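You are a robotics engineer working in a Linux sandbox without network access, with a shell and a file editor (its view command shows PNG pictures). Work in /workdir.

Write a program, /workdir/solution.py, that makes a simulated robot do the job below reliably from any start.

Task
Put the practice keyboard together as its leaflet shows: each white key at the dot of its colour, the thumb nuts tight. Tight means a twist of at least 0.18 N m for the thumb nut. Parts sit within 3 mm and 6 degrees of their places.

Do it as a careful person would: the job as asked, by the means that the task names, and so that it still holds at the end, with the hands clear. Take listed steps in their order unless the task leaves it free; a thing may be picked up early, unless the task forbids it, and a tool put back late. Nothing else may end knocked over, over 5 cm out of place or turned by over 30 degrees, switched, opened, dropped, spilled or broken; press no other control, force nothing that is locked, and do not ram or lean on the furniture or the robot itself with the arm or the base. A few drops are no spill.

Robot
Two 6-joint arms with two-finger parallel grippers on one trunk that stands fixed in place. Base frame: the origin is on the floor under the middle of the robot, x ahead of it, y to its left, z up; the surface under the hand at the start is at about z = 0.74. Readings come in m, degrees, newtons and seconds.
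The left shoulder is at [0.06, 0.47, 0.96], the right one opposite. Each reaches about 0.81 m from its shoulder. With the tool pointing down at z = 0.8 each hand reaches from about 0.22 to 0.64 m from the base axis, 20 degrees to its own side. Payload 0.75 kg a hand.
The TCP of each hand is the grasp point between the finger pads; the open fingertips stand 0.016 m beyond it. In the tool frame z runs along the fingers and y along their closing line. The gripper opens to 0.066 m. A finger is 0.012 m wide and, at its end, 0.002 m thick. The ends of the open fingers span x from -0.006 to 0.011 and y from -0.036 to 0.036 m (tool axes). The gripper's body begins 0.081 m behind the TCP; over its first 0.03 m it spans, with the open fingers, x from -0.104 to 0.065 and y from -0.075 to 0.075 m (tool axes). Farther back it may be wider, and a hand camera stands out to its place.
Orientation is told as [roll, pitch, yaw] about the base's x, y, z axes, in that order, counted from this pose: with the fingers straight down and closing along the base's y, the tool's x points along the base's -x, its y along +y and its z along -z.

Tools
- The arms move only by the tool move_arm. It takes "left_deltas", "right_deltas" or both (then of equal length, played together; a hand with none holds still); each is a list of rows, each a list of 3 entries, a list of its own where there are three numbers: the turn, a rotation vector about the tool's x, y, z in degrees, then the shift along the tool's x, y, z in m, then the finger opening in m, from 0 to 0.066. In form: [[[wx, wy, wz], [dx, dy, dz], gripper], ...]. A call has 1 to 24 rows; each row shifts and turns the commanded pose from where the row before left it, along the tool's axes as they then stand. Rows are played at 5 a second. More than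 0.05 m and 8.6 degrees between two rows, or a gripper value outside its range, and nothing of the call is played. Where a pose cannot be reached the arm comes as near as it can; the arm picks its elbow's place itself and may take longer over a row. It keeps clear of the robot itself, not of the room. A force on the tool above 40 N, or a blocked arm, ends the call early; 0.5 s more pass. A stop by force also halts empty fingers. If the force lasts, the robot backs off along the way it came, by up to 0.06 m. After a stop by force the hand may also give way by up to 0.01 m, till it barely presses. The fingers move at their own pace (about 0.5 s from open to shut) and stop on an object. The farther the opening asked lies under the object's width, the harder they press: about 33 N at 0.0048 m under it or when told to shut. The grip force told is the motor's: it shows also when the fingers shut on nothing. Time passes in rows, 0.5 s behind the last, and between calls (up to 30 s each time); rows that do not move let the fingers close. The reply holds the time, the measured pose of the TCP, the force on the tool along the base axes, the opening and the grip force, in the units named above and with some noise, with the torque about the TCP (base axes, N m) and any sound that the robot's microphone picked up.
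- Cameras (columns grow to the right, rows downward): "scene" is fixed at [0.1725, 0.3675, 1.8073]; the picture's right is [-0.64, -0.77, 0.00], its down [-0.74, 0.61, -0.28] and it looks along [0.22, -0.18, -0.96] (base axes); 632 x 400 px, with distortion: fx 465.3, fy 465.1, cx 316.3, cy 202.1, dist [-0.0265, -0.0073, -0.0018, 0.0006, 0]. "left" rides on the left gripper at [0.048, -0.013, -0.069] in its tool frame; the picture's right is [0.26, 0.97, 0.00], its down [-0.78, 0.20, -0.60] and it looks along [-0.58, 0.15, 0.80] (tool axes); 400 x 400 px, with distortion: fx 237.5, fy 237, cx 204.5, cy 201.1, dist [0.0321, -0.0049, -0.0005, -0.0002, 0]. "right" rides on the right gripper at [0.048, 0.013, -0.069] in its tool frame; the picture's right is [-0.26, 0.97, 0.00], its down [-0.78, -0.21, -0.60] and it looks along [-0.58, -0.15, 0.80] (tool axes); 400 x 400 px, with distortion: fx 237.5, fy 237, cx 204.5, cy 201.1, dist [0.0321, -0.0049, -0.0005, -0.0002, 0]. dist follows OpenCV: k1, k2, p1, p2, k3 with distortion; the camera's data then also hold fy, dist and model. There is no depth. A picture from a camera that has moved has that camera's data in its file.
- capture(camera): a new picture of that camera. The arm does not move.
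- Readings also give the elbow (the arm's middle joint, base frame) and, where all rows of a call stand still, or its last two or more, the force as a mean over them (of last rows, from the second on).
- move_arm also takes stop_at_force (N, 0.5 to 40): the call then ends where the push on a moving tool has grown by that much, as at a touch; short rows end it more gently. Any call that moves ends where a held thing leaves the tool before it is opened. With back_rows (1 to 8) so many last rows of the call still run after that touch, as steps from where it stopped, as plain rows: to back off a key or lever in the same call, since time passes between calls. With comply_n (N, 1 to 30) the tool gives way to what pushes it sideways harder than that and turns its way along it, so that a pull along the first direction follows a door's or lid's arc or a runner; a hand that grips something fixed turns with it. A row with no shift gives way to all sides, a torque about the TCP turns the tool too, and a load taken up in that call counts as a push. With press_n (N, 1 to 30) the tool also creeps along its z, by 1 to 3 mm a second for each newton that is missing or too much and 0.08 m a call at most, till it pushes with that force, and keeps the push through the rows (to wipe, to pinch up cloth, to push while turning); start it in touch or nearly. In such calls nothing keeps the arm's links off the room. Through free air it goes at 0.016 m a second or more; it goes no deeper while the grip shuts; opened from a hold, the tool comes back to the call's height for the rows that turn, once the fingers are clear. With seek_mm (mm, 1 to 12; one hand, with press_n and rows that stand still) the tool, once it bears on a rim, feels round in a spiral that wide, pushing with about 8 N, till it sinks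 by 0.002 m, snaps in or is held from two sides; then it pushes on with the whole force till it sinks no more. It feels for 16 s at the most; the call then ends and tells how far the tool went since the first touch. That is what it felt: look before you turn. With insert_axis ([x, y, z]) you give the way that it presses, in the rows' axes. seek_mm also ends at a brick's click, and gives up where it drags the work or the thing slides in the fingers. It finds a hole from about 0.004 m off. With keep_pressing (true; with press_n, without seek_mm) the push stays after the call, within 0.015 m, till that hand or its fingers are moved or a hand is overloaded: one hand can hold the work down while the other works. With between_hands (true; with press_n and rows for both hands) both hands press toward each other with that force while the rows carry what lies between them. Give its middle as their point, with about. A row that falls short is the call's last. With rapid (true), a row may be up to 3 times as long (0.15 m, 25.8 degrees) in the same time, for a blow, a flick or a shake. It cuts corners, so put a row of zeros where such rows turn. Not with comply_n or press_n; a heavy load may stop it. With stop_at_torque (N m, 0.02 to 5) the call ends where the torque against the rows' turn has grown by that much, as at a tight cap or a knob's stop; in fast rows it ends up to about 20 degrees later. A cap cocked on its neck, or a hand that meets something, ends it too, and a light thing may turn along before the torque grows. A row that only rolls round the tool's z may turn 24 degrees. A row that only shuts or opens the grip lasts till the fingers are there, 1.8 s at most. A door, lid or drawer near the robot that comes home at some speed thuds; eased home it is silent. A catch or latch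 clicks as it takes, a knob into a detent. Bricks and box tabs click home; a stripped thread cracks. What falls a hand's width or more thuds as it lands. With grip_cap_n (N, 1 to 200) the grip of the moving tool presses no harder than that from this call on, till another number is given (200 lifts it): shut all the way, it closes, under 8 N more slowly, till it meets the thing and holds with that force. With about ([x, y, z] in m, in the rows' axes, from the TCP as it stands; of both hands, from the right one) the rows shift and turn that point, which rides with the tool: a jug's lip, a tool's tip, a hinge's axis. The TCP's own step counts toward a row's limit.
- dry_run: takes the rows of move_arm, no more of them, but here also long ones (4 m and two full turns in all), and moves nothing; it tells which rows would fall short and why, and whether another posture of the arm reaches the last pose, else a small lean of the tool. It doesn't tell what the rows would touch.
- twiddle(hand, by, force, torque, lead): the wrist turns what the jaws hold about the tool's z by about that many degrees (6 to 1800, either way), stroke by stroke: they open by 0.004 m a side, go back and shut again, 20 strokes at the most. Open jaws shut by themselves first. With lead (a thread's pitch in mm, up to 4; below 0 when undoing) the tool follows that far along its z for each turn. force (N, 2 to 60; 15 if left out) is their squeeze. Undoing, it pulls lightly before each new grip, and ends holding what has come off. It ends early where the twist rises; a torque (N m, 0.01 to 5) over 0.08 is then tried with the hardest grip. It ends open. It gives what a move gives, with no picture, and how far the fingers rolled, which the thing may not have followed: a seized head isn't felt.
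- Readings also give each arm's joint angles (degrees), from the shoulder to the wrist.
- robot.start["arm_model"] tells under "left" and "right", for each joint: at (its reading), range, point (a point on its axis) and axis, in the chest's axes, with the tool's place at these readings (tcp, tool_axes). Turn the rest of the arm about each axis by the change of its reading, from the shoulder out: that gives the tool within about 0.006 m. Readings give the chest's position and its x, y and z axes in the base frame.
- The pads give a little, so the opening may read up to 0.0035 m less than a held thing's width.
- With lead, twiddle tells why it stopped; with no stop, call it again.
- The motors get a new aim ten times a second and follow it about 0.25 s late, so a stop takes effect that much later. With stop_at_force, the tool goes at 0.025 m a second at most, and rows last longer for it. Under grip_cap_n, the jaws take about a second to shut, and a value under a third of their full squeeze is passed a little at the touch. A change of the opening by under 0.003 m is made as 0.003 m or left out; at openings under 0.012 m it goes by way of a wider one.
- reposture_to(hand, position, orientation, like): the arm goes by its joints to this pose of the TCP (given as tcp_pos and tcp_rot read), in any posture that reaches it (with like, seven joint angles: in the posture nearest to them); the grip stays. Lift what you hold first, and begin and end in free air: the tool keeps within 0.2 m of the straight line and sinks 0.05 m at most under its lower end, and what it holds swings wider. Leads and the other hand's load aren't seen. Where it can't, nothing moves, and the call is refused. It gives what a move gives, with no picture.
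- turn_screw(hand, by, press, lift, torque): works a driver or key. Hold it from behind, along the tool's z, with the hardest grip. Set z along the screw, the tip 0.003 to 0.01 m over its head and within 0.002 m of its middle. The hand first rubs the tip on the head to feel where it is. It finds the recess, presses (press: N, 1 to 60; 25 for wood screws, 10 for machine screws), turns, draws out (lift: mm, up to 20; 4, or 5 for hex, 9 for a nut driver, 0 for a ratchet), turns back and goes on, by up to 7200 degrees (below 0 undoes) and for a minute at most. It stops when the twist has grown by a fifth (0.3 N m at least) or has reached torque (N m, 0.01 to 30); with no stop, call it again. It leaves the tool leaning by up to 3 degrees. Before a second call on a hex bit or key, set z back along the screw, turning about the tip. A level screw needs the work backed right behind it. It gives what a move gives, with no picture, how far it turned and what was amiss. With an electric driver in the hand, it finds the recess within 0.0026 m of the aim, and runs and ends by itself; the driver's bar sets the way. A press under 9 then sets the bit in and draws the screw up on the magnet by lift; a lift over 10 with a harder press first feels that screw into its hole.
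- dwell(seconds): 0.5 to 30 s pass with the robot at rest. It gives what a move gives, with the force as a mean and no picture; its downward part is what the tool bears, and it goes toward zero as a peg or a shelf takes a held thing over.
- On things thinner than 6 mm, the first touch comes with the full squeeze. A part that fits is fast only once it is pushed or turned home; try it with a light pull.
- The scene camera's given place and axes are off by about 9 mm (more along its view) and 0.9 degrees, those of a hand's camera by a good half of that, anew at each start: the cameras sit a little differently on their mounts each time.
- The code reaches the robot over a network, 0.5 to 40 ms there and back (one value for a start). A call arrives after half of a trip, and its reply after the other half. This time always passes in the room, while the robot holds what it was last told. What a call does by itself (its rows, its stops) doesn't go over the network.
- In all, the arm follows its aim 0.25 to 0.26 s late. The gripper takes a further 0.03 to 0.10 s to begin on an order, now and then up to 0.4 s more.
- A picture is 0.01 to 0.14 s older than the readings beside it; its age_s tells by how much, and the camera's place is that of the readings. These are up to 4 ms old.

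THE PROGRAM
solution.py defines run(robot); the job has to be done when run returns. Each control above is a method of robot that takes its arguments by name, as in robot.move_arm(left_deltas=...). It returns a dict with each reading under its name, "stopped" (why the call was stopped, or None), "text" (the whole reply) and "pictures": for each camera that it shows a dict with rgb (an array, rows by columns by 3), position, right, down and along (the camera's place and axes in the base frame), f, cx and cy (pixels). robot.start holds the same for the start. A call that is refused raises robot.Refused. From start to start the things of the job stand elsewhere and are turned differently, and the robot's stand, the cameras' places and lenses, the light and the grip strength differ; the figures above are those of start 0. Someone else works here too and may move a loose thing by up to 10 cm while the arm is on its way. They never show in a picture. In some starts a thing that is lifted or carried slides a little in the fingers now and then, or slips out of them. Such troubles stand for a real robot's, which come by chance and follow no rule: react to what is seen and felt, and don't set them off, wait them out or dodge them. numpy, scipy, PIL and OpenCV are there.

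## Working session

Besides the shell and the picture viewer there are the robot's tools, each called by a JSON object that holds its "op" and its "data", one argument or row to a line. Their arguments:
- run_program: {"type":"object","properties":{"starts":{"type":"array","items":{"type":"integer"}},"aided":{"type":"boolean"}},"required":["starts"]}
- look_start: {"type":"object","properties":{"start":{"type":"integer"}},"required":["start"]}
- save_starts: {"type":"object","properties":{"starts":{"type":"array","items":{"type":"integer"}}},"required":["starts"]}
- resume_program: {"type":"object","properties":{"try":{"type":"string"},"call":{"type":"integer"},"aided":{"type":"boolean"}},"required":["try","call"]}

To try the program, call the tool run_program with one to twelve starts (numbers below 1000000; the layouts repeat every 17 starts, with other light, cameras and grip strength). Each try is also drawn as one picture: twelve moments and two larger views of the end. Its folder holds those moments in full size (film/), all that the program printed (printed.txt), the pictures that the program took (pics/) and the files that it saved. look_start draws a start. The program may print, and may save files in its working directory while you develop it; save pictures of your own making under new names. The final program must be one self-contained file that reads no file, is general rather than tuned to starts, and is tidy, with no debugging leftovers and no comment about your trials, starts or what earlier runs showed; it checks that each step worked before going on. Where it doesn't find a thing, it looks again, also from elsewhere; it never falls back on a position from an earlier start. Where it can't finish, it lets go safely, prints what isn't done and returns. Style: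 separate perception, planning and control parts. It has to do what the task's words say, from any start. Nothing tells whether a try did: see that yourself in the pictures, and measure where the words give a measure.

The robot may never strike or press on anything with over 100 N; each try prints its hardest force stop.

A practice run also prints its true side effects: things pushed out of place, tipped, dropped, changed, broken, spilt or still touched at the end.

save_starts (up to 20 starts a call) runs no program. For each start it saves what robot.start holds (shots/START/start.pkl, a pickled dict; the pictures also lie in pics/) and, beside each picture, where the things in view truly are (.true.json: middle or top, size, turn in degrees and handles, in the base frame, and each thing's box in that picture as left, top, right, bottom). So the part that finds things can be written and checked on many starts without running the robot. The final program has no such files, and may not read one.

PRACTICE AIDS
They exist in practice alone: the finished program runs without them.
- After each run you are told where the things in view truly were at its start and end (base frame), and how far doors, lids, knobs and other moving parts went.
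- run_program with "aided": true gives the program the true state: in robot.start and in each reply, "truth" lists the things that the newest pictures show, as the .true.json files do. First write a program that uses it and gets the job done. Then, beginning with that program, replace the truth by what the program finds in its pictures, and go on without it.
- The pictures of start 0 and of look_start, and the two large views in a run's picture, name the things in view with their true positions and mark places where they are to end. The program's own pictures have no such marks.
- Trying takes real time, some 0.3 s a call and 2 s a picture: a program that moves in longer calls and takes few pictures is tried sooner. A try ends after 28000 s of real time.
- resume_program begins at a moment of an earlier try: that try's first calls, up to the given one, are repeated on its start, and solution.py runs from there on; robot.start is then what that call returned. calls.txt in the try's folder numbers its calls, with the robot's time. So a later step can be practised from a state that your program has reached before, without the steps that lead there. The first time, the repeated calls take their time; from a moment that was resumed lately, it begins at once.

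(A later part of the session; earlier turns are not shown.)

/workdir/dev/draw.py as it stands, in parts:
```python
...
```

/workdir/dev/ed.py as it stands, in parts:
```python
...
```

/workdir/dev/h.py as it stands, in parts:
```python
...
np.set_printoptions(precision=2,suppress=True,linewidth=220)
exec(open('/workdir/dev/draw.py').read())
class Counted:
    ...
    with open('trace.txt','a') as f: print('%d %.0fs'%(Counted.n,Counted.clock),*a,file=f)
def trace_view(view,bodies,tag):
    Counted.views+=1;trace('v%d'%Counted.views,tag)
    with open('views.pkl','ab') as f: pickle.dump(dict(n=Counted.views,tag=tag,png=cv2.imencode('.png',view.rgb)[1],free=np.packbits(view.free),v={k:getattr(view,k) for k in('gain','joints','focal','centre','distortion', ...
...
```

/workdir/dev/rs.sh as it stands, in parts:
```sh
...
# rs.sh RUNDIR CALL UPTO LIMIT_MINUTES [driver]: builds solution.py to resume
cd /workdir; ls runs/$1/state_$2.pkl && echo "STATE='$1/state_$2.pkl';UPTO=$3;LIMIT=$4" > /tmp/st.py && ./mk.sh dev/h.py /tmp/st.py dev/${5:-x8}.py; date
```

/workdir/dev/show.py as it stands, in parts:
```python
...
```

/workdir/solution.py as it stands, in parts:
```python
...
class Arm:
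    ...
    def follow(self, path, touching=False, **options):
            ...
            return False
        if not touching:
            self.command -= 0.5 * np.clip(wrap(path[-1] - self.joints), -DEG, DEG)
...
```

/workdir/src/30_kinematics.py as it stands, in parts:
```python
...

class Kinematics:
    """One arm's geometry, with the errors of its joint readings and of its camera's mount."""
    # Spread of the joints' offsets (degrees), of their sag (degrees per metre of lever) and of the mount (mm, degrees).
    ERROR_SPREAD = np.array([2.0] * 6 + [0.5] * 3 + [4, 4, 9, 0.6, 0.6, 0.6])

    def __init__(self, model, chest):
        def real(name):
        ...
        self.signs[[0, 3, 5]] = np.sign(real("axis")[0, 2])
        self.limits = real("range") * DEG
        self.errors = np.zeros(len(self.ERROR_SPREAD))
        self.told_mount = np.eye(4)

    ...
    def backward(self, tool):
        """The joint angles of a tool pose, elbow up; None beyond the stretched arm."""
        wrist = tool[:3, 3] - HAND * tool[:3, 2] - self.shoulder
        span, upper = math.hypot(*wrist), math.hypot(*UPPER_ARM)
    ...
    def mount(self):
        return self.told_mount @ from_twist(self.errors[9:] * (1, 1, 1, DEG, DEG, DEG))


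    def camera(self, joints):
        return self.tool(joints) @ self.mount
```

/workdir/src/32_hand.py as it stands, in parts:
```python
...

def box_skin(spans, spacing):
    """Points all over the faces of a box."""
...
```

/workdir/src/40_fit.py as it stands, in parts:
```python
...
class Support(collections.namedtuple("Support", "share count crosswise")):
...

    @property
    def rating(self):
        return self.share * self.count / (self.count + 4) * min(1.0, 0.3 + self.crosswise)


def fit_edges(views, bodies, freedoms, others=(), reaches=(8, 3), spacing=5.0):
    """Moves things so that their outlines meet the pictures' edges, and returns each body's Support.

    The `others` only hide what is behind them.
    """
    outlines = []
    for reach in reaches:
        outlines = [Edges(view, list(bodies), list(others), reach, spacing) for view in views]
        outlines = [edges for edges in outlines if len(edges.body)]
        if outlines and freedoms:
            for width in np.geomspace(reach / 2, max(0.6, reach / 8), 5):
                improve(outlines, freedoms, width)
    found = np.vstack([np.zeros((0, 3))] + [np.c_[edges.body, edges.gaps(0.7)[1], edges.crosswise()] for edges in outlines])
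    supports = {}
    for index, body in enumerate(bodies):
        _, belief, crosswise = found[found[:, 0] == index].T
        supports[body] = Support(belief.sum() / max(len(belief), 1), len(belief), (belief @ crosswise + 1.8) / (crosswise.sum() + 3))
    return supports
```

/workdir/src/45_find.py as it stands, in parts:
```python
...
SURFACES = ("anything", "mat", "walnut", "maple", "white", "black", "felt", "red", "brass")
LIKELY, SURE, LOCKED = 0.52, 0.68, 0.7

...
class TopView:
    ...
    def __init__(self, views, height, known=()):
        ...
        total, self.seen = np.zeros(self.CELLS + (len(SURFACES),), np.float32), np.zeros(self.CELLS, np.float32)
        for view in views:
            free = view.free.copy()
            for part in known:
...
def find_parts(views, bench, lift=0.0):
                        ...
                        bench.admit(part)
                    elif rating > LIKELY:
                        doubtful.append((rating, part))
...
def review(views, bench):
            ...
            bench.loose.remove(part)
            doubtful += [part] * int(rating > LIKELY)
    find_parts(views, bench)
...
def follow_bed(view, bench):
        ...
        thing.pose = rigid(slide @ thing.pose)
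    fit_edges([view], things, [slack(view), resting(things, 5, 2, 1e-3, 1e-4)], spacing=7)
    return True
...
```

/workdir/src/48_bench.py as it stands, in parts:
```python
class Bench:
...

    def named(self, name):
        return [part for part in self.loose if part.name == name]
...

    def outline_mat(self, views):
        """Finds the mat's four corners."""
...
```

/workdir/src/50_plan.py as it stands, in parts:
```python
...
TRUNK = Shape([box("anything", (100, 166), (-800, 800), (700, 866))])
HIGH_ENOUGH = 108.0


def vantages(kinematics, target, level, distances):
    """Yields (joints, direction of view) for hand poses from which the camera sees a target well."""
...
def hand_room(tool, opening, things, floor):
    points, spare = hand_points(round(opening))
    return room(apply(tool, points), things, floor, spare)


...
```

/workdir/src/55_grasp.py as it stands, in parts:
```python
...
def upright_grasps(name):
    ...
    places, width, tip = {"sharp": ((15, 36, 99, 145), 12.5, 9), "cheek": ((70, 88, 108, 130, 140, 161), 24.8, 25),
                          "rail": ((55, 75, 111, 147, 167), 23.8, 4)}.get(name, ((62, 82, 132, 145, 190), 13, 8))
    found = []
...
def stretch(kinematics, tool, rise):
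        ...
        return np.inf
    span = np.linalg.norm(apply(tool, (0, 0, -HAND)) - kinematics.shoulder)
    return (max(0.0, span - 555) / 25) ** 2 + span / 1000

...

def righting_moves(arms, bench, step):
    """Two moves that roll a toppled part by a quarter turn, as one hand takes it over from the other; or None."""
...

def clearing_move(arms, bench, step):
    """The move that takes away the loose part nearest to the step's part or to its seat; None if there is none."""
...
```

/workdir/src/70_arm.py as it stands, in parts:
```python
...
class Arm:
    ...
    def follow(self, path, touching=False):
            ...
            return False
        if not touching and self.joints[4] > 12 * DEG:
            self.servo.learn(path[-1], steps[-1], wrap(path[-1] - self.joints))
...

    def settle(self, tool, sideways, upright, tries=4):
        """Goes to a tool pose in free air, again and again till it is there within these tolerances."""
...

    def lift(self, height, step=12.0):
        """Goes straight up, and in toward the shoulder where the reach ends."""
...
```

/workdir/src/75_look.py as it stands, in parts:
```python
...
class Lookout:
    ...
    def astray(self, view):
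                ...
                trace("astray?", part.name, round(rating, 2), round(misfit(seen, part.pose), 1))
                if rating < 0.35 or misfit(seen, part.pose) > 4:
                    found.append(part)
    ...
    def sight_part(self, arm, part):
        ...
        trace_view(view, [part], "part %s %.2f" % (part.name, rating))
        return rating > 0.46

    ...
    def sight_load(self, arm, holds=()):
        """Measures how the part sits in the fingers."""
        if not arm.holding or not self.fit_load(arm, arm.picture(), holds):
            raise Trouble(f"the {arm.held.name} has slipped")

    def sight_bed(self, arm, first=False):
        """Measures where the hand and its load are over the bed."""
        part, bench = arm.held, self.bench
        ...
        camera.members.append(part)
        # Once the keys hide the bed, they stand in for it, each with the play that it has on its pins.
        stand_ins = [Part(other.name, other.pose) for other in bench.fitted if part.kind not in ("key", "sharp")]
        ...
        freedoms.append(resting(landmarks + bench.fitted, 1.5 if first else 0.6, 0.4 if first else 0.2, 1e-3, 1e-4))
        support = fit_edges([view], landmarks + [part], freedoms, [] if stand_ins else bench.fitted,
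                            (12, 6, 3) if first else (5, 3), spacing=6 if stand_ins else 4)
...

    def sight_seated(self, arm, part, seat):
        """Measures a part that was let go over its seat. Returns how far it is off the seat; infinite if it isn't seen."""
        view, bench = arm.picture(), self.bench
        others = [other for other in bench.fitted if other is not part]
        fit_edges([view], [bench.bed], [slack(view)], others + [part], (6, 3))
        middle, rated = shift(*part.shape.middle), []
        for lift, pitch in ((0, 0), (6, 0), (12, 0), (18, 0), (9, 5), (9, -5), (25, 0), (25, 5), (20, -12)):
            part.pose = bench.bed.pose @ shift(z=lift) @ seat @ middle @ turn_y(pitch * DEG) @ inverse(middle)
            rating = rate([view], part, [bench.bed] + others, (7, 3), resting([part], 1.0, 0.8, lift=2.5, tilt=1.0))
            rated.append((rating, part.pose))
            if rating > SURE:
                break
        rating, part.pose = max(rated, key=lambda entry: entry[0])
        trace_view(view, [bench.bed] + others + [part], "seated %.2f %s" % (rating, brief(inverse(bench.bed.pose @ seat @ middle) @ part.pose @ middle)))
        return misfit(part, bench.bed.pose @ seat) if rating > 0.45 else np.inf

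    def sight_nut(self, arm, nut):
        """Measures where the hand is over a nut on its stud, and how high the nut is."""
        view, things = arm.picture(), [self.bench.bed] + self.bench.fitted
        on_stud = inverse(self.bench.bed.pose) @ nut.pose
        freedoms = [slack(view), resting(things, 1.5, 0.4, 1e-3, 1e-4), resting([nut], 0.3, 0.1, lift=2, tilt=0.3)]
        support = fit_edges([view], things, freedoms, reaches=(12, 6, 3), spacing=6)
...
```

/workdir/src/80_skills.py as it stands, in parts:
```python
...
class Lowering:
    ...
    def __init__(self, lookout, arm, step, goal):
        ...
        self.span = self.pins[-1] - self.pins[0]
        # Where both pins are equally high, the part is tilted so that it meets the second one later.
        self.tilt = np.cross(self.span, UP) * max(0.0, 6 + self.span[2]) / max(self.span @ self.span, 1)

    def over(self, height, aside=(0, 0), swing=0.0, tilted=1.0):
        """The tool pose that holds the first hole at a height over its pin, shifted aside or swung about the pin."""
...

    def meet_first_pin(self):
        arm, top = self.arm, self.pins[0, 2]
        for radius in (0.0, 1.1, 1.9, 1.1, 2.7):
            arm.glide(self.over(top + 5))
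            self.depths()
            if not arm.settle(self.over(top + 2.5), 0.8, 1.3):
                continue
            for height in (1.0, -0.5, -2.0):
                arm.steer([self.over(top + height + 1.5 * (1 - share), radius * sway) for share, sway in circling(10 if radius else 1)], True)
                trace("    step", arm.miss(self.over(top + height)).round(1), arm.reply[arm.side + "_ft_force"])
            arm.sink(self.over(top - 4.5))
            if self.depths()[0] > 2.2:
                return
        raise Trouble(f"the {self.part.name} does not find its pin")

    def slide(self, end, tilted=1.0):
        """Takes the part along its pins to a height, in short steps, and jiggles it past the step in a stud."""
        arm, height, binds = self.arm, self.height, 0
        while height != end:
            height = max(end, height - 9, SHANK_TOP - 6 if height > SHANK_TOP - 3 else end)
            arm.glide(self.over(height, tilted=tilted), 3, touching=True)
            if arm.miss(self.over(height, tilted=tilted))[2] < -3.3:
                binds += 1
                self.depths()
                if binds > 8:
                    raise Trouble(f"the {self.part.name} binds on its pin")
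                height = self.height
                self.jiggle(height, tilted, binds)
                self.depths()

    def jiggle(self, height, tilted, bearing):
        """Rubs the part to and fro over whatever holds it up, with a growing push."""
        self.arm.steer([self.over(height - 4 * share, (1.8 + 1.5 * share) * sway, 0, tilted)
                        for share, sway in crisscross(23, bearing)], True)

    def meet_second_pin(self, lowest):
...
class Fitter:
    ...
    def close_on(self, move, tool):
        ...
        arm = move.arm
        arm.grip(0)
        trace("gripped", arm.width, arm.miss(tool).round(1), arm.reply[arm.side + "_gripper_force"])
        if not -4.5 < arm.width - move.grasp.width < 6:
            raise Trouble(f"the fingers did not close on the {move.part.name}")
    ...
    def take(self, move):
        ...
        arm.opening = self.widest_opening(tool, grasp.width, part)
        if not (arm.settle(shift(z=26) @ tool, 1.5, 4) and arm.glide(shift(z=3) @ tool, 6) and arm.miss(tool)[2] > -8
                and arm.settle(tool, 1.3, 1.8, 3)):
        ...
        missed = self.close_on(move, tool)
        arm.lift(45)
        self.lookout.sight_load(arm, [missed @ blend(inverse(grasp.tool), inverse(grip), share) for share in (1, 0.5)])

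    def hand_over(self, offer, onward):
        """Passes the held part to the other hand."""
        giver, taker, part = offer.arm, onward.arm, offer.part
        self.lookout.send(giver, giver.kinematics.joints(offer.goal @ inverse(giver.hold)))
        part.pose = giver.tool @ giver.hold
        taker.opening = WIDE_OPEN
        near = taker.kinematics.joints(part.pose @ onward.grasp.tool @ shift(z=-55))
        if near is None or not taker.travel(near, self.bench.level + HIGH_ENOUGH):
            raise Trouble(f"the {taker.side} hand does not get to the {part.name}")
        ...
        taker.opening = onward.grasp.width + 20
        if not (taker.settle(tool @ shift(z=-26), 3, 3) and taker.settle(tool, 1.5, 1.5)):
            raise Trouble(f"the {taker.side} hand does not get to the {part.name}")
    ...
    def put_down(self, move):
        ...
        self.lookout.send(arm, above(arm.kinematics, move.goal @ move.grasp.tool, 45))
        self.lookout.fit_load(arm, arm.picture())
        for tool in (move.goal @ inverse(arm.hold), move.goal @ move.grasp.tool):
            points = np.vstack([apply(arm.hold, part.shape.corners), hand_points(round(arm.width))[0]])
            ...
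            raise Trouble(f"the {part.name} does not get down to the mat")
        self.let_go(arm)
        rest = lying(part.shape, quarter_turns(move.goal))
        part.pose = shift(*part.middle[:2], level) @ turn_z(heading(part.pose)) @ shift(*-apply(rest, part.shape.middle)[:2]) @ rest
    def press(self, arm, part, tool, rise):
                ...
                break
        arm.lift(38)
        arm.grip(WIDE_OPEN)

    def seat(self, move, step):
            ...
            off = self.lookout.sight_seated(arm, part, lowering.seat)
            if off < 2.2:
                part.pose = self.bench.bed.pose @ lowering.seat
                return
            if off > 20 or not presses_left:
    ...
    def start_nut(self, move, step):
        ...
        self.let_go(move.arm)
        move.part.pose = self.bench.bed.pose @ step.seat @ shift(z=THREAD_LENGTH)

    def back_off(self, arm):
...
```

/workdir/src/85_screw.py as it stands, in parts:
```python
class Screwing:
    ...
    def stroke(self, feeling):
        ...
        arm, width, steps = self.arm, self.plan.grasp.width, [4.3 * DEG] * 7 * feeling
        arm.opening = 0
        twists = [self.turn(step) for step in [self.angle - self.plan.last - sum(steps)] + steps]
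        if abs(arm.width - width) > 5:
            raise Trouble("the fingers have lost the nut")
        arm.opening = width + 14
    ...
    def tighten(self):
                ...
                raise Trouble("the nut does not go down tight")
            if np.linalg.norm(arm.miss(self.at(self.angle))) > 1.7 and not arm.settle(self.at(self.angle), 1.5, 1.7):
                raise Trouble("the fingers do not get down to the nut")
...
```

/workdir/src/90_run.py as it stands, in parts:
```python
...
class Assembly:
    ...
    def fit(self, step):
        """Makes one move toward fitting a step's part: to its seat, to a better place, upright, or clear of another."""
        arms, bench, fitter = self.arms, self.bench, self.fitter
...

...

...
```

```bash
cd /workdir && cat > /tmp/e6.py <<'E'
import sys;sys.path.insert(0,'/workdir/dev')
from ed import *
sub('45','LIKELY, SURE, LOCKED = 0.52, 0.68, 0.7','LIKELY, SURE, LOCKED = {"key": 0.47, "sharp": 0.5, "cheek": 0.6, "rail": 0.5, "nut": 0.57}, 0.68, 0.7')
sub('45','elif rating > LIKELY:','elif rating > LIKELY[kind]:')
sub('45','int(rating > LIKELY)','int(rating > LIKELY[part.kind])')
sub('75','return rating > 0.46','return rating > LIKELY[part.kind] - 0.04')
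span('75','    def sight_seated(','    def sight_nut','''    def sight_seated(self, arm, part, seat):
        """Measures, from two sides, a part that was let go over its seat. Returns how far it is off; infinite if unseen."""
        bench, middle, views, rated = self.bench, shift(*part.shape.middle), [arm.picture()], []
        views += filter(None, [self.look_at(arm, part.middle, (190, 230, 270), views)])
        stand_ins, plays = bench.stand_ins()
        fit_edges(views, [bench.bed] + stand_ins, [slack(view) for view in views] + plays + [bench.sliding(stand_ins, 1.0)], [part], (8, 3), 7)
        for lift, pitch in ((0, 0), (5, 0), (11, 0), (18, 0), (9, 5), (9, -5), (25, 0), (25, 5), (20, -12)):
            part.pose = bench.bed.pose @ shift(z=lift) @ seat @ middle @ turn_y(pitch * DEG) @ inverse(middle)
            rating = rate(views, part, [bench.bed] + stand_ins, (6, 3), resting([part], 0.9, 0.7, lift=2.5, tilt=0.9))
            off = misfit(part, bench.bed.pose @ seat)
            rated.append((rating - 0.006 * min(off, 8), off, part.pose))
            if rating > 0.6 and off < 1.8:
                break
        rating, off, part.pose = max(rated, key=lambda entry: entry[0])
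        trace("seated", [np.round(entry[:2], 2).tolist() for entry in rated[:3]], round(rating, 2), brief(inverse(bench.bed.pose @ seat @ middle) @ part.pose @ middle))
        trace_views(views, [bench.bed] + stand_ins + [part], "seated")
        return off if rating > 0.4 else np.inf

''')
sub('48','''    def named(self, name):''','''    def stand_ins(self):
        """Copies of the fitted parts that can serve as landmarks, and the play that each of them has on its pins."""
        copies = [Part(part.name, part.pose) for part in self.fitted]
        return copies, [resting([copy], 0.7, 0.4, lift=0.3, tilt=0.4) for copy in copies]

    def sliding(self, riders, distance):
        """The freedom of the bed to have slid by about a distance, with what is fitted on it and with these riders."""
        return resting([self.bed] + self.fitted + riders, distance, distance / 3, lift=1e-3, tilt=1e-4)

    def named(self, name):''')
span('75','        # Once the keys hide the bed','        support = fit_edges([view], landmarks','''        stand_ins, plays = ([], []) if part.kind in ("key", "sharp") else bench.stand_ins()
        landmarks, freedoms = [bench.bed] + stand_ins, [camera, load, bench.sliding(stand_ins, 1.5 if first else 0.6)] + plays
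''')
sub('75','[slack(view), resting(things, 1.5, 0.4, 1e-3, 1e-4), resting([nut]','[slack(view), self.bench.sliding([], 1.5), resting([nut]')
sub('45','[slack(view), resting(things, 5, 2, 1e-3, 1e-4)]','[slack(view), bench.sliding([], 5)]')
sub('75','''        for view in views:
            trace_view(view, self.bench.loose, "check_place %s" % self.bench.missing())''','''        trace_views(views, self.bench.loose, "check_place %s" % self.bench.missing())''')
sub('75','''                for view in views:
                    trace_view(view, self.bench.loose, "find_missing %s" % self.bench.missing())''','''                trace_views(views, self.bench.loose, "find_missing %s" % self.bench.missing())''')
sub('75','if rating < 0.35 or misfit(seen, part.pose) > 4:','if rating < 0.3 or misfit(seen, part.pose) > 5:')
sub('dev/h.py',"def trace_view(view,bodies,tag):\n    Counted.views+=1;trace('v%d'%Counted.views,tag)","def trace_views(views,bodies,tag):\n    for v in views: trace_view(v,bodies,tag,v is views[0])\ndef trace_view(view,bodies,tag,say=True):\n    Counted.views+=1;say and trace('v%d'%Counted.views,tag)")
E
python3 /tmp/e6.py
for s in 20 21; do awk '/STEP (cheek|rail|nut)/{p=1} /STATE tighten/{p=0} p' runs/028_start$s/trace.txt | grep -E "STEP|holes|HITCH" | sed -E 's/^[0-9]+ [0-9]+s +//; s/holes \[\[//; s/\]\] .*, ([-0-9.]+)\]/ F\1/; s/\], \[/ \/ /; s/,//g' | tr '\n' ';' | sed 's/STEP/\nSTEP/g' | cut -c1-900 | head -9; echo; done
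```

```text
STEP cheek cheek right False False 2.9 (118.1 0.0 39.0 | 180.0 -30.0 180.0);
STEP cheek cheek left True False 1.2 (121.2 0.0 39.5 | 180.0 -24.0 -0.0);-0.5 -0.2 3.3 / -0.5 -0.2 57.5 F2.4;0.4 0.2 -4.6 / 0.4 -0.4 47.9 F1.7;1.0 -0.1 -20.2 / 1.0 -0.9 32.2 F11.3;0.2 0.5 -25.5 / 0.2 0.0 27.9 F-1.0;2.2 0.3 -62.1 / 2.2 -0.9 -10.0 F2.3;
STEP cheek cheek right True False 1.0 (121.2 0.0 39.5 | 180.0 -24.0 -0.0);-0.3 -0.1 3.7 / -0.3 -0.1 57.7 F2.7;-0.8 0.1 -5.8 / -0.8 0.1 48.0 F2.0;0.5 0.6 -63.5 / 0.5 1.0 -9.4 F1.9;
STEP rail rail left True False 2.9 (48.9 0.0 20.9 | 180.0 35.0 180.0);-0.4 0.2 3.4 / -1.5 0.2 8.0 F0.1;-0.5 0.4 -7.5 / -1.7 0.5 -2.4 F0.3;-0.4 0.4 -11.6 / -0.6 0.4 -11.3 F-0.1;
STEP nut nut right True False 3.3 (-7.6 0.0 15.2 | 180.0 -35.0 -0.0);HITCH fit the nut has slipped;
STEP nut nut right True False 3.3 (-8.3 0.0 14.0 | 180.0 -43.0 -0.0);-0.7 -1.5 -3.7 F3.6;-0.2 0.4 -4.6 F0.9;-0.5 0.5 -11.1 F2.2;


STEP cheek cheek right False False 3.0 (96.9 0.0 38.4 | 180.0 -35.0 -0.0);
STEP cheek cheek left True False 1.2 (121.2 0.0 39.5 | 180.0 -24.0 -0.0);HITCH fit the fingers do not get down to the cheek;
STEP cheek cheek left True False 1.2 (123.9 0.0 40.1 | 180.0 -12.0 -0.0);-1.0 -0.4 3.2 / -1.0 -0.2 57.2 F-0.6;-0.2 0.0 -4.3 / -0.2 0.3 49.8 F2.1;0.8 -0.6 -63.0 / 0.8 -1.1 -9.4 F2.9;
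STEP cheek cheek right True False 1.0 (121.2 0.0 39.5 | 180.0 -24.0 -0.0);1.1 -0.4 3.1 / 1.1 -0.1 57.5 F1.9;-0.6 -0.1 -7.0 / -0.6 -0.4 47.0 F2.9;-0.3 0.1 -64.8 / -0.3 -0.7 -11.0 F2.6;
STEP rail rail right True False 6.5 (48.9 0.0 20.9 | 180.0 35.0 180.0);-0.6 0.0 0.1 / 0.4 -0.0 4.8 F2.0;0.7 -0.4 8.7 / -1.0 -0.4 11.5 F-4.4;1.2 1.5 -1.8 / 7.1 1.1 9.1 F-2.9;-0.5 0.5 5.4 / 5.1 0.1 16.6 F-4.9;1.6 0.5 8.2 / 6.8 0.2 18.7 F-2.4;HITCH fit the rail has slipped;
STEP rail rail right True False 2.4 (168.0 0.0 20.6 | 180.0 15.0 0.0);-0.6 1.0 1.7 / 0.1 0.6 13.9 F2.7;-1.3 2.3 5.3 / -0.6 1.7 -9.7 F0.1;-0.5 2.1 13.7 / -1.9 1.2 -4.9 F-8.6;1.4 0.5 -1.4 / -0.4 0.5 -0.3 F7.0;0.3 1.3 7.1 / -0.4 1.2 2.7 F-4.6;3.6 0.4 -1.1 / 1.2 0.4 1.9 F7.4;1.3 0.7 6.7 / 0.6 0.7 4.2 F-5.8;5.1 0.4 -0.5 / 2.6 0.3 5.0 F9.9;HITCH fit the rail does not find its pin;
STEP rail rail right True False 1.9 (65.1 0.0 18.0 | 180.0 -30.0 180.0);-1.4 0.4 -0.6 / -0.3 0.6 7.6 F3.2;2.2 1.9 -2.0 / 1.8 2.0 -0.0 F7.3;1.1 -0.9 7.4 / 0.8 -0.8 11.5 F-5.3;-0.0 -0.0 -4.3 / -1.0 0.1 3.6 F-3.3;1.2 3.1 -1.6 / 0.5 3.1 -0.5 F3.0;1.6 3.3 -1.6 / 0.5 3.3 -0.8 F-0.6;2.0 1.2 -1.7 / 0.3 1.3 -9.4 F3.3;-0.3 -0.3 -7.7 / -0.1 -0.2 -9.9 F-1.4;
STEP nut nut right True False 3.3 (-8.3 0.0 14.0 | 180.0 -43.0 -0.0);-0.6 -1.3 -0.9 F3.6;0.1 0.4 -7.8 F3.7;-0.4 0.0 -10.2 F2.1;
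```

```bash
cd /workdir && cat > /tmp/e7.py <<'E'
import sys;sys.path.insert(0,'/workdir/dev')
from ed import *
sub('30','''        self.limits = real("range") * DEG
''','''        self.limits = real("range") * DEG
        self.limits[4, 0] = self.LEAST_WRIST_BEND
''')
sub('30','''0.6, 0.6, 0.6])
''','''0.6, 0.6, 0.6])
    LEAST_WRIST_BEND = 17 * DEG
''')
sub('30','''DEG, DEG, DEG))


    def camera''','''DEG, DEG, DEG))

    def camera''')
sub('70','if not touching and self.joints[4] > 12 * DEG:','if not touching:')
span('70','    def settle(','    def lift(','''    @property
    def scatter(self):
        """By about how many mm the hand's height is a matter of chance; the more, the straighter the elbow."""
        return np.interp(self.joints[2] / DEG, (34, 60), (3.6, 1.0))

    def held_up(self, tool):
        """Whether the hand stands so much higher than a tool pose that something must be in its way."""
        return self.miss(tool)[2] < -2 - 1.5 * self.scatter

    def near(self, tool, sideways, times=1.0):
        return np.linalg.norm(self.miss(tool) / (sideways, sideways, 1.5 + self.scatter / 2)) < times

    def settle(self, tool, sideways, step=8.0):
        """Goes to a tool pose, and tries again if it comes to rest too far off. Returns whether it is about there."""
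        for _ in range(3):
            if not self.glide(tool, step) or self.miss(tool)[2] < -9:
                return False
            if self.near(tool, sideways):
                break
        return self.near(tool, sideways, 2.5)

    def descend(self, tool, height):
        """Goes down to a tool pose from a height over it in short steps, but stops where something bears the hand."""
        for up in np.arange(height, -1, -7):
            if not self.glide(shift(z=up) @ tool, 4 + 8 * (up == height), True) or self.held_up(shift(z=up + 3) @ tool):
                break

''')
sub('32','''def box_skin(''','''def finger_gaps(points, opening):
    """How far points in the tool's frame are from the fingers."""
    x, y, z = points.T
    (left, right), (inner, outer), _ = finger_slice(z, opening, 1)
    beyond = np.array([np.maximum(left - x, x - right), np.maximum(inner - abs(y), abs(y) - outer), z - FINGER[0, 0]])
    return np.linalg.norm(np.maximum(beyond, 0), axis=0)


def box_skin(''')
sub('50','''    return room(apply(tool, points), things, floor, spare)
''','''    tops = np.vstack([apply(inverse(tool) @ thing.pose, PIN_ROWS) for thing in things if thing.name == "bed"])
    return min(room(apply(tool, points), things, floor, spare), finger_gaps(tops, opening).min() - 3)
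''')
sub('50','''HIGH_ENOUGH = 108.0
''','''HIGH_ENOUGH = 108.0
PIN_ROWS = np.array([(x, y, top - down) for x, top in ((BALANCE_X, BALANCE_TOP), (GUIDE_X, GUIDE_TOP))
                     for y in np.linspace(PIN_Y[0], PIN_Y[-1], 45) for down in (1, 8)])
''')
sub('55','((62, 82, 132, 145, 190), 13, 8)','((68, 84, 136, 148, 193), 13, 8)')
sub('55','(max(0.0, span - 555) / 25) ** 2','(max(0.0, span - 540) / 22) ** 2')
span('80','        # Where both pins are equally high','    def over(','''        self.first_depth = 5.0 if self.part.kind in ("key", "sharp") else 7.0
        # Where both pins are equally high, the part is tilted so that it meets the second one later.
        self.tilt = np.cross(self.span, UP) * max(0.0, 1.2 * self.first_depth + self.span[2]) / max(self.span @ self.span, 1)

''')
span('80','    def meet_first_pin(','    def jiggle','''    def meet_first_pin(self):
        """Comes straight down on the first pin; where the part is held up, it circles for the hole."""
        arm, top = self.arm, self.pins[0, 2]
        end = top - self.first_depth
        for radius in (1.2, 1.6, 2.2, 1.6, 2.8):
            arm.glide(self.over(top + 5 + 1.5 * arm.scatter))
            self.depths()
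            arm.steer([self.over(height) for height in np.linspace(min(self.height - 1, top + 5), end + 1, 12)], True)
            for low in (end, end - 1.5):
                if low == end or arm.miss(self.over(end))[2] < -1.8:
                    sway = radius * (radius > 1.2 or arm.miss(self.over(low + 1))[2] < -1.5)
                    trace("    step", arm.miss(self.over(low + 1)).round(1), sway, arm.reply[arm.side + "_ft_force"])
                    arm.steer([self.over(low + 1 - share, sway * way) for share, way in circling(12 if sway else 1)], True)
            if self.depths()[0] > 0.47 * self.first_depth:
                return
        raise Trouble(f"the {self.part.name} does not find its pin")

    def slide(self, end, tilted=1.0):
        """Takes the part along its pins to a height, in short steps, and jiggles it past the step in a stud."""
        arm, height, binds = self.arm, self.height, 0
        while height != end:
            height = max(end, height - 9, SHANK_TOP - 6 if height > SHANK_TOP - 3 else end)
            arm.glide(self.over(height, tilted=tilted), 3, touching=True)
            if arm.held_up(self.over(height, tilted=tilted)):
                if self.part.kind not in ("cheek", "rail"):
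                    return
                binds += 1
                self.depths()
                if binds > 8:
                    raise Trouble(f"the {self.part.name} binds on its pin")
                height = self.height
                self.jiggle(height, tilted, binds)
                self.depths()

''')
span('80','        if not (arm.settle(shift(z=26) @ tool, 1.5, 4)','    def hand_over','''        if not (arm.glide(shift(z=26) @ tool) and arm.settle(tool, 1.7, 6)):
            raise Trouble(f"the fingers do not get down to the {part.name}")
        missed = self.close_on(move, tool)
        holds = [missed @ blend(inverse(grasp.tool), inverse(grip), share) for share in (1, 0.5)]
        if not self.lookout.fit_load(arm, arm.picture(), holds):
            arm.held = None
            raise Trouble(f"the {part.name} is not where it was")
        arm.lift(45)
        self.lookout.sight_load(arm, holds)

''')
sub('80','if not (taker.settle(tool @ shift(z=-26), 3, 3) and taker.settle(tool, 1.5, 1.5)):','if not (taker.settle(tool @ shift(z=-26), 3) and taker.settle(tool, 1.7)):')
span('80','        self.lookout.fit_load(arm, arm.picture())\n        for tool in','        self.let_go(arm)\n        rest','''        seen = self.lookout.fit_load(arm, arm.picture())
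        tool = move.goal @ inverse(arm.hold)
        if seen and arm.solve(tool) is not None and hand_room(tool, arm.width, self.bench.apart_from(part), level) > -3:
            arm.descend(tool, 7)
        else:
            arm.descend(move.goal @ move.grasp.tool, 35)
''')
sub('80','''        arm.grip(0)
        arm.glide(shift(z=6) @ tool)
''','''        arm.opening = 0
        self.lookout.send(arm, above(arm.kinematics, tool, 25))
        arm.glide(shift(z=6) @ tool)
''')
sub('80','''        arm.lift(38)
        arm.grip(WIDE_OPEN)''','''        arm.lift(45)
        arm.grip(WIDE_OPEN)''')
sub('80','            if off < 2.2:\n','            if off < (2.0 if presses_left else 2.8):\n')
sub('75','''        if not arm.holding or not self.fit_load(arm, arm.picture(), holds):
            raise Trouble(f"the {arm.held.name} has slipped")
''','''        if not arm.holding or not self.fit_load(arm, arm.picture(), holds):
            raise Trouble(f"the {arm.held.name} has slipped")
        if arm.width > arm.errand.grasp.width + 1.2:
            raise Trouble(f"the {arm.held.name} sits askew in the fingers")
''')
E
python3 /tmp/e7.py
grep -h gripped runs/028_start*/trace.txt | awk '{print $4}' | sort -n | uniq -c | awk '{printf "%s:%s ",$2,$1}'; echo; W=130 dev/tr.sh 028_start20 892 1004 | grep -vE "check_place|review|find|   step|holes| bed 0|astray" | head -42; python3 dev/show.py 028_start20 4 1 295 296 297 298
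```

```text
11.1:6 11.2:8 11.299999999999999:5 11.4:9 11.5:13 11.6:3 11.9:2 12.0:3 12.1:3 12.200000000000001:12 12.9:1 16.299999999999997:1 19.2:1 23.099999999999998:2 23.2:1 24.299999999999997:5 24.5:2 24.6:1 25.0:1 27.3:1 
892 1330s v294 seated 0.81 (0.4 -0.2 -0.8 | -0.6 0.4 0.2)
892 1330s STEP nut nut right True False 3.3 (-7.6 0.0 15.2 | 180.0 -35.0 -0.0)
895 1340s v295 part nut 0.77 [ 0.9 -1.3 -1.6]
899 1346s gripped 24.6 [-2.   0.6 -0.9] 22.6
900 1348s   ! move_arm stopped in row 6 (right hand): the held thing left the tool; the commanded pose is now the measured one sto
900 1348s HITCH fit the nut has slipped
904 1356s v296 check_bed True (449.2 -42.8 749.9 | 0.0 -0.0 -1.4)
910 1365s STEP nut nut right True False 3.3 (-8.3 0.0 14.0 | 180.0 -43.0 -0.0)
912 1370s v300 part nut 0.74 [-0.5 -0.  -2.2]
918 1378s gripped 25.0 [-0.9 -0.5 -1.6] 22.8
920 1380s load nut 0.85 (0.2 -0.2 -0.7 | 0.0 -0.6 0.0) 25.0
924 1392s load nut 0.88 (0.1 0.0 -0.3 | 0.0 0.2 0.1) 25.0
926 1394s load nut 0.87 (0.0 -0.2 0.4 | -0.0 -1.1 -0.1) 25.0
934 1400s load nut 0.87 (-0.2 -0.1 0.2 | -0.0 0.6 -0.0) 25.0
936 1402s load nut 0.88 (-0.1 0.2 0.0 | 0.0 0.1 0.0) 25.0
940 1407s SCREW left (-0.1 0.0 19.0 | 180.0 18.0 0.0) 208 64
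944 1420s v310 nut 0.86 all 0.69 (50.8 98.0 75.1 | -0.1 0.0 -0.0)
948 1428s   turn 144 0.12 [0.1, 0.0, 0.11] 24.5 [-1.  -0.   0.5]
949 1433s   turn -144 0.03 [-0.17, -0.1, -0.03] 39.5 [-0.2 -1.6  5.6]
950 1433s v311 nut 0.80 all 0.73 (50.9 98.0 75.1 | -0.0 0.1 0.0)
950 1433s stroke 0.12 gap 6.65
955 1441s   turn 144 0.05 [0.02, -0.21, 0.12] 25.0 [-1.8 -2.7  3.8]
956 1446s   turn -144 0.0 [-0.2, -0.05, -0.06] 39.8 [ 0.  -0.6  2.6]
957 1446s v312 nut 0.77 all 0.73 (50.8 98.0 75.0 | -0.1 0.0 0.0)
957 1446s stroke 0.05 gap 6.5
961 1450s HITCH tighten the fingers do not get down to the nut
966 1462s v313 check_bed True (449.5 -42.8 749.9 | 0.0 -0.0 -1.3)
972 1470s SCREW left (-0.1 0.0 19.0 | 180.0 18.0 0.0) 208 64
975 1479s v317 nut 0.79 all 0.77 (51.0 98.0 74.7 | -0.1 0.1 0.0)
980 1488s   turn 144 -0.02 [-0.1, -0.33, 0.1] 25.0 [-2.  -2.1  4.3]
981 1493s   turn -144 -0.03 [-0.15, -0.03, -0.08] 40.0 [-0.6 -0.2  2.2]
982 1493s v318 nut 0.81 all 0.71 (50.8 98.0 74.3 | -0.1 0.1 0.0)
982 1493s stroke -0.02 gap 5.85
983 1498s   turn 144 0.04 [0.01, -0.15, 0.09] 24.5 [-0.7 -0.6  1.4]
984 1503s   turn -144 0.0 [-0.17, -0.06, -0.05] 39.5 [-0.1  1.1  0.7]
985 1503s v319 nut 0.72 all 0.71 (50.8 98.1 74.1 | -0.1 0.1 0.0)
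985 1503s stroke 0.04 gap 5.59
986 1508s   turn 144 -0.01 [0.03, -0.22, 0.06] 24.5 [-1.4 -1.1  1. ]
987 1513s   turn -144 0.01 [-0.24, -0.08, -0.07] 39.5 [0.  0.7 1. ]
988 1513s v320 nut 0.72 all 0.71 (50.9 98.0 73.6 | -0.1 0.0 0.0)
988 1513s stroke -0.01 gap 5.15
989 1518s   turn 144 0.03 [-0.18, -0.13, 0.1] 24.8 [-1.1 -0.8  1. ]
```

View /workdir/pics/a.png

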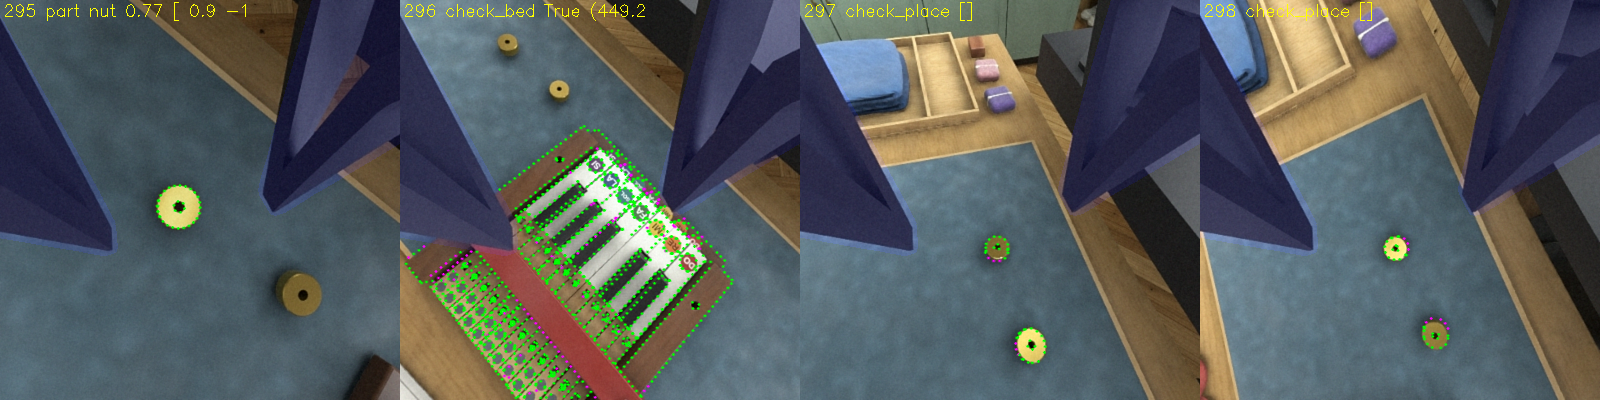

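```bash
cd /workdir/dev; cat > t6.py <<'E'
from lib import *
job=state('028_start24/state_879.pkl');B=job.bench;step=STEPS[len(B.fitted)];print(step.name,B.mat.round().ravel(),B.bed.middle,[(p.name,p.middle.round().tolist(),round(heading(p.pose)/DEG)) for p in B.loose])
seats=[seat_access(a,B,step) for a in job.arms];print([s.costs.min() for s in seats])
st=picking_accesses(job.arms,B,B.named('cheek'));print([(p.middle.round(),s.arm.side,s.costs.min()) for p,s in st])
for p,s in st:
    P=list(free_places(B,p,job.arms));M=list(relays(B,p,s,seats));print(len(P),sum(m.cost<99 for m in M),[(apply(x,p.shape.middle)[:2].round().tolist(),round(heading(x)/DEG)) for x in P[:6]])
E
python3 t6.py; cat p1.py
```

```text
cheek [ 329. -400.  666. -404.  676.  457.  338.  461.] [446.56  21.48 791.86] [('cheek', [547.0, -331.0, 767.0], -1), ('cheek', [547.0, -384.0, 767.0], -1), ('nut', [350.0, -206.0, 757.0], 89), ('nut', [408.0, -226.0, 757.0], -1), ('rail', [349.0, 381.0, 758.0], -98)]
[np.float64(0.41482675333958907), np.float64(inf)]
[(array([ 547., -384.,  767.]), 'right', np.float64(0.33800788271516197)), (array([ 547., -331.,  767.]), 'right', np.float64(0.3561352454913624))]
12 0 [([626.0, 4.0], 89), ([626.0, 4.0], -91), ([468.0, -145.0], -1), ([468.0, -145.0], 179), ([616.0, -26.0], -91), ([616.0, -26.0], 89)]
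12 0 [([626.0, 4.0], 89), ([626.0, 4.0], -91), ([468.0, -145.0], -1), ([468.0, -145.0], 179), ([616.0, -26.0], -91), ([616.0, -26.0], 89)]
# offline planning test on the truth of all layouts
exec(open('/workdir/dev/lib.py').read())
def world(s):
    S=pickle.load(open(f'/workdir/shots/{s}/start.pkl','rb'))
    class R: start=S
    arms=[Arm(R,'left'),Arm(R,'right')];b=Bench()
    for t in truth(s):
        n=[w for w in t['name'].split() if w in SHAPES]
        if not n: continue
        p=Part(n[0]);c=np.array(t['centre'])*1000
        p.pose=shift(c[0],c[1],749)@turn_z((t['yaw']+90*(p.name!='rail'))*DEG)@shift(*-p.shape.middle*(1,1,0))
        if p.name=='bed': b.bed=p
        else: b.loose.append(p)
    return arms,b
if __name__=='__main__':
  D=pickle.load(open('/workdir/runs/008_start0/state_65.pkl','rb'));M0=apply(inverse(D['bed']),np.c_[D['mat'],np.zeros(4)]);N0=[(n,inverse(D['bed'])@p) for n,p in D['loose']]
  for s in map(int,sys.argv[1:]) if sys.argv[1:] else range(17):
    arms,b=world(s);B=b.bed.pose@shift(90*(s==7));b.mat=apply(B,M0)[:,:2]
    for n,p in N0[::-1]:
        for dy in(0,-45):
          if n in b.missing() and not any(overlap(Part(n,B@shift(y=dy)@p),o) for o in b.things): b.loose.append(Part(n,B@shift(y=dy)@p));break
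    out=[];t0=time.time()
    for step in STEPS:
        txt=''
        for k in range(3):
            m=fitting_move(arms,b,step)
            if m is None:
                txt+='FAIL';p=next((p for p in b.loose if p.name==step.name),None)
            else:
                p=m.part;p.pose=m.goal;g=m.grasp.tool
                txt+=m.arm.side[0].upper()+('%.0f/%.0f%s:%.1f'%(apply(g,(3,0,15))[0],np.degrees(np.arcsin(g[0,2])),'r' if g[0,0]>0 else 'f',m.cost) if m.final and (m.cost>3.5 or step.name in('nut','rail')) else '')
            if m is None or m.final: break
        if p: b.loose.remove(p);p.pose=b.bed.pose@step.seat;b.fitted.append(p)
        if step.name=='nut': k=best_stroke(arms,b,step);txt+='>NONE' if k is None else '>%s%.0f/%.0f'%(k.arm.side[0],np.degrees(np.arcsin(k.grasp.tool[0,2])),(k.first-k.last)/DEG)
        out.append(step.name[:2]+'='+txt)
    print(s,' '.join(out),'%.0fs'%(time.time()-t0),flush=True)
```

```bash
cd /workdir && cat > /tmp/e8.py <<'E'
import sys;sys.path.insert(0,'/workdir/dev')
from ed import *
span('55','def righting_moves(','def clearing_move','''def offers(part, start):
    """Moves that hold a part out to the other hand, the best first. A toppled part is rolled half way to its next side."""
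    now, side, moves = quarter_turns(part.pose), np.sign(start.arm.kinematics.shoulder[1]), []
    for facing in [np.pi * (now * side < 0)] if now else [np.pi / 2, -np.pi / 2]:
        meeting = shift(*MEETING_POINT) @ turn_z(facing) @ turn_x((now - np.sign(now) / 2) * np.pi / 2) @ shift(*-part.shape.middle)
        costs = start.costs + access(start.arm, start.options, [(meeting, 0)]).costs
        moves += [Move(cost + grasp.strain - side * wrist_of(meeting @ grasp.tool)[1] / 40, start.arm, part, grasp, place, meeting, False)
                  for cost, grasp, place in zip(costs, start.options, start.places) if cost < np.inf]
    return sorted(moves, key=lambda move: move.cost)


def passing_moves(arms, bench, step):
    """Two moves by which a part goes from hand to hand, to be rolled toward upright or to come within reach; or None."""
    for part, start in picking_accesses(arms, bench, bench.named(step.name)):
        taker, now = arms[start.arm is arms[0]], quarter_turns(part.pose)
        side = np.sign(taker.kinematics.shoulder[1])
        for offer in offers(part, start)[:4] if now or seat_access(taker, bench, step).costs.min() < np.inf else ():
            options = [grasp for grasp in grasps(part.name, now - int(np.sign(now)))
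                       if side * wrist_of(offer.goal @ grasp.tool)[1] > 110 and hands_apart(offer.grasp, grasp) > 24]
            onward = options and setting_down(bench, part, access(taker, options, [(offer.goal, 0)]))
            if onward:
                return offer, onward
    return None


''')
sub('30','''class Kinematics:''','''def wrist_of(tool):
    return tool[:3, 3] - HAND * tool[:3, 2]


class Kinematics:''')
sub('30','wrist = tool[:3, 3] - HAND * tool[:3, 2] - self.shoulder','wrist = wrist_of(tool) - self.shoulder')
sub('55','apply(tool, (0, 0, -HAND))','wrist_of(tool)')
sub('50','apply(tool, (0, 0, -HAND))','wrist_of(tool)')
sub('90','righting_moves','passing_moves')
sub('80','not taker.travel(near, self.bench.level + HIGH_ENOUGH)','not taker.travel(near, part.middle[2] + 20)')
sub('80','''        giver, taker, part = offer.arm, onward.arm, offer.part
        self.lookout.send(giver, giver.kinematics.joints(offer.goal @ inverse(giver.hold)))
        part.pose = giver.tool @ giver.hold
''','''        giver, taker, part = offer.arm, onward.arm, offer.part
        self.lookout.send(giver, giver.kinematics.joints(offer.goal @ inverse(giver.hold)))
        self.lookout.sight_load(giver)
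''')
sub('85','if np.linalg.norm(arm.miss(self.at(self.angle))) > 1.7 and not arm.settle(self.at(self.angle), 1.5, 1.7):','if not (arm.near(self.at(self.angle), 1.8) or arm.settle(self.at(self.angle), 1.8)):')
add('45','''

def in_seat(part, seat):
    """Whether a part is in a seat, the right way round; a nut only has to be on its thread."""
    lifts = np.arange(THREAD_LENGTH + 1) if part.kind == "nut" else [0]
    return any(misfit(part, seat @ shift(z=lift) @ turn) < 2.8 and np.abs((seat @ turn - part.pose)[:3, :3]).max() < 0.2
               for turn in symmetries(part.name) for lift in lifts)
''')
span('90','        arms, bench, fitter = self.arms','        if not move:\n            move, onward','''        arms, bench, fitter = self.arms, self.bench, self.fitter
        for part in bench.named(step.name):
            if in_seat(part, bench.bed.pose @ step.seat):
                bench.take_as_fitted(part, step)
                return
        move, onward = fitting_move(arms, bench, step), None
''')
sub('90','''        bench.loose.remove(move.part)
        bench.fitted.append(move.part)
''','''        bench.take_as_fitted(move.part, step)
''')
sub('90','''            bench.loose.append(bench.fitted.pop())
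''','''            bench.loose.append(bench.fitted.pop())
            self.lookout.check_place(bench.loose[-1].middle)
''')
sub('48','''    def outline_mat(''','''    def take_as_fitted(self, part, step):
        part.pose = self.bed.pose @ step.seat @ shift(z=THREAD_LENGTH * (part.kind == "nut"))
        self.loose.remove(part)
        self.fitted.append(part)

    def outline_mat(''')
sub('80','''                part.pose = self.bench.bed.pose @ lowering.seat
''','')
sub('80','''        move.part.pose = self.bench.bed.pose @ step.seat @ shift(z=THREAD_LENGTH)
''','')
sub('dev/p1.py',"            if m is None:\n","            if m is None and (pm:=passing_moves(arms,b,step)): m=pm[1];txt+='pass'\n            if m is None:\n")
E
python3 /tmp/e8.py; cd dev; cat > t6.py <<'E'
from lib import *
def desc(m): print(m.arm.side,round(m.cost,1),brief(m.grasp.tool),brief(m.goal@shift(*m.part.shape.middle)),(m.arm.kinematics.joints(m.start@m.grasp.tool)/DEG).round(),(m.arm.kinematics.joints(m.goal@m.grasp.tool)/DEG).round())
job=state('028_start24/state_879.pkl');B=job.bench;step=STEPS[len(B.fitted)];t=time.time();a,b=passing_moves(job.arms,B,step);desc(a);desc(b);print(hands_apart(a.grasp,b.grasp),time.time()-t)
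job=state('028_start28/state_%d.pkl'%states('028_start28')[-1]);B=job.bench;step=STEPS[len(B.fitted)];B.loose=[p for p in B.loose if p.name!='mi']+[Part('mi',shift(559.6,508,740)@turn_z(-176*DEG)@shift(-105)@lying(SHAPES['mi'],1))]
t=time.time();a,b=passing_moves(job.arms,B,step);desc(a);desc(b);print(hands_apart(a.grasp,b.grasp),time.time()-t)
E
python3 t6.py; python3 p1.py 0 1 2 3 4 6 7 8 > /tmp/a.txt & python3 p1.py 9 10 12 13 14 15 16 > /tmp/b.txt; wait; cat /tmp/a.txt /tmp/b.txt
```

```text
0 do=L re=L mi=L fa=L so=L la=L si=L sh=L sh=L sh=L sh=RL sh=RL ch=RL ch=RL ra=L55/0f:3.0 nu=L0/0r:1.0>l0/184 nu=L3/35r:3.5>l0/184 12s
1 do=L re=L mi=L fa=L so=L la=L si=L sh=L15/35r:3.7 sh=RL sh=RL sh=RL sh=R ch=RL ch=R ra=L55/-30f:1.7 nu=L2/18r:2.1>l0/184 nu=R3/26r:2.6>l-30/120 11s
2 do=L re=L mi=L fa=L so=LL la=LL si=LR sh=RL sh=RL sh=RL sh=RL sh=RL15/35r:3.7 ch=RL ch=RR130/35r:5.2 ra=L55/35f:3.9 nu=L4/43r:4.0>l-18/160 nu=R4/43r:3.5>r-30/48 18s
3 do=L re=L mi=LR fa=L so=LR la=LR si=LR sh=R sh=R sh=R sh=R sh=R ch=RL ch=R ra=L55/35f:3.9 nu=R4/43r:2.9>l-30/152 nu=R0/0r:0.8>r0/184 13s
4 do=L re=L mi=L fa=L so=LR la=LR si=LR sh=R15/35r:4.7 sh=R sh=R sh=R sh=R ch=RL ch=R ra=R55/24f:4.3 nu=R4/43r:4.2>l0/184 nu=R1/10r:1.5>r0/184 14s
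6 do=L re=L mi=L fa=L so=L la=L si=L sh=RL sh=RL sh=R15/35r:3.8 sh=R sh=R ch=RL ch=R ra=L55/12f:2.0 nu=L3/35r:2.8>l0/184 nu=R2/18r:2.5>r-30/144 10s
7 do=L re=L mi=L fa=L so=L la=LL si=L sh=RL36/24r:6.7 sh=RL36/24r:6.7 sh=R sh=R sh=R ch=RL70/35r:29.1 ch=R ra=L55/35f:3.0 nu=RL3/35r:4.0>l0/184 nu=R1/10r:1.4>r0/184 16s
8 do=L re=L mi=L fa=L so=L la=LR si=L sh=RL sh=R15/35r:4.6 sh=R sh=R sh=R ch=RL ch=R ra=L167/-15r:4.1 nu=L3/35r:4.3>l0/184 nu=R1/10r:1.7>r0/184 11s
9 do=L re=L mi=LL fa=L so=L la=LR si=LR sh=R sh=R sh=R sh=R sh=R ch=RL ch=R ra=L55/24f:2.6 nu=R4/43r:3.2>l0/184 nu=R1/10r:1.5>r0/184 13s
10 do=L re=L mi=L fa=L so=L la=LR si=L sh=RL sh=R sh=R sh=R sh=R ch=RL ch=R ra=L55/12f:2.5 nu=R4/43r:4.3>l0/184 nu=R1/10r:1.5>r0/184 11s
12 do=L re=L mi=L fa=L so=L la=LR si=L sh=RL sh=RL sh=R sh=R sh=R ch=RL ch=R ra=L55/12f:2.1 nu=L3/35r:3.0>l0/184 nu=R1/10r:1.6>r0/184 12s
13 do=L re=L mi=L136/12f:3.7 fa=L so=L la=LL si=LR sh=RL sh=RL sh=RL sh=R15/35r:4.4 sh=RL ch=RL ch=RR ra=L55/24f:2.6 nu=L3/35r:3.1>l0/184 nu=R3/35r:3.1>r-30/104 14s
14 do=L re=L mi=L84/12r:3.9 fa=L so=LR la=LR si=LR sh=RL sh=RL sh=R sh=R sh=R ch=RL ch=R ra=L55/35f:3.2 nu=RL2/18r:2.2>l-18/168 nu=R3/26r:2.6>r-30/144 16s
15 do=L re=L mi=L fa=L so=L la=L si=L sh=L sh=L15/35r:3.6 sh=RL sh=RL sh=RL ch=RL ch=RL ra=L55/-30f:1.7 nu=L1/10r:1.7>l0/184 nu=RL3/26r:2.7>l-30/136 14s
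16 do=L re=L mi=L fa=L so=LL la=LR si=LR sh=RL sh=R sh=R sh=R sh=R ch=RL ch=R ra=L167/-30r:2.6 nu=RL1/10r:1.7>l0/184 nu=R1/10r:1.6>r0/184 17sTraceback (most recent call last):
  File "/workdir/dev/t6.py", line 3, in <module>
    job=state('028_start24/state_879.pkl');B=job.bench;step=STEPS[len(B.fitted)];t=time.time();a,b=passing_moves(job.arms,B,step);desc(a);desc(b);print(hands_apart(a.grasp,b.grasp),time.time()-t)
                                                                                                   ~~~~~~~~~~~~~^^^^^^^^^^^^^^^^^
  File "/workdir/src/55_grasp.py", line 211, in passing_moves
    for offer in offers(part, start)[:4] if now or seat_access(taker, bench, step).costs.min() < np.inf else ():
                 ~~~~~~^^^^^^^^^^^^^
  File "/workdir/src/55_grasp.py", line 200, in offers
    costs = start.costs + access(start.arm, start.options, [(meeting, 0)]).costs
                          ~~~~~~^^^^^^^^^^^^^^^^^^^^^^^^^^^^^^^^^^^^^^^^^^
  File "/workdir/src/55_grasp.py", line 84, in access
    clear = hand_room(place @ grasp.tool, grasp.width + 2 * gap, things, floor)
  File "/workdir/src/50_plan.py", line 62, in hand_room
    tops = np.vstack([apply(inverse(tool) @ thing.pose, PIN_ROWS) for thing in things if thing.name == "bed"])
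    return _nx.concatenate(arrs, 0, dtype=dtype, casting=casting)
           ~~~~~~~~~~~~~~~^^^^^^^^^^^^^^^^^^^^^^^^^^^^^^^^^^^^^^^
ValueError: need at least one array to concatenate
```

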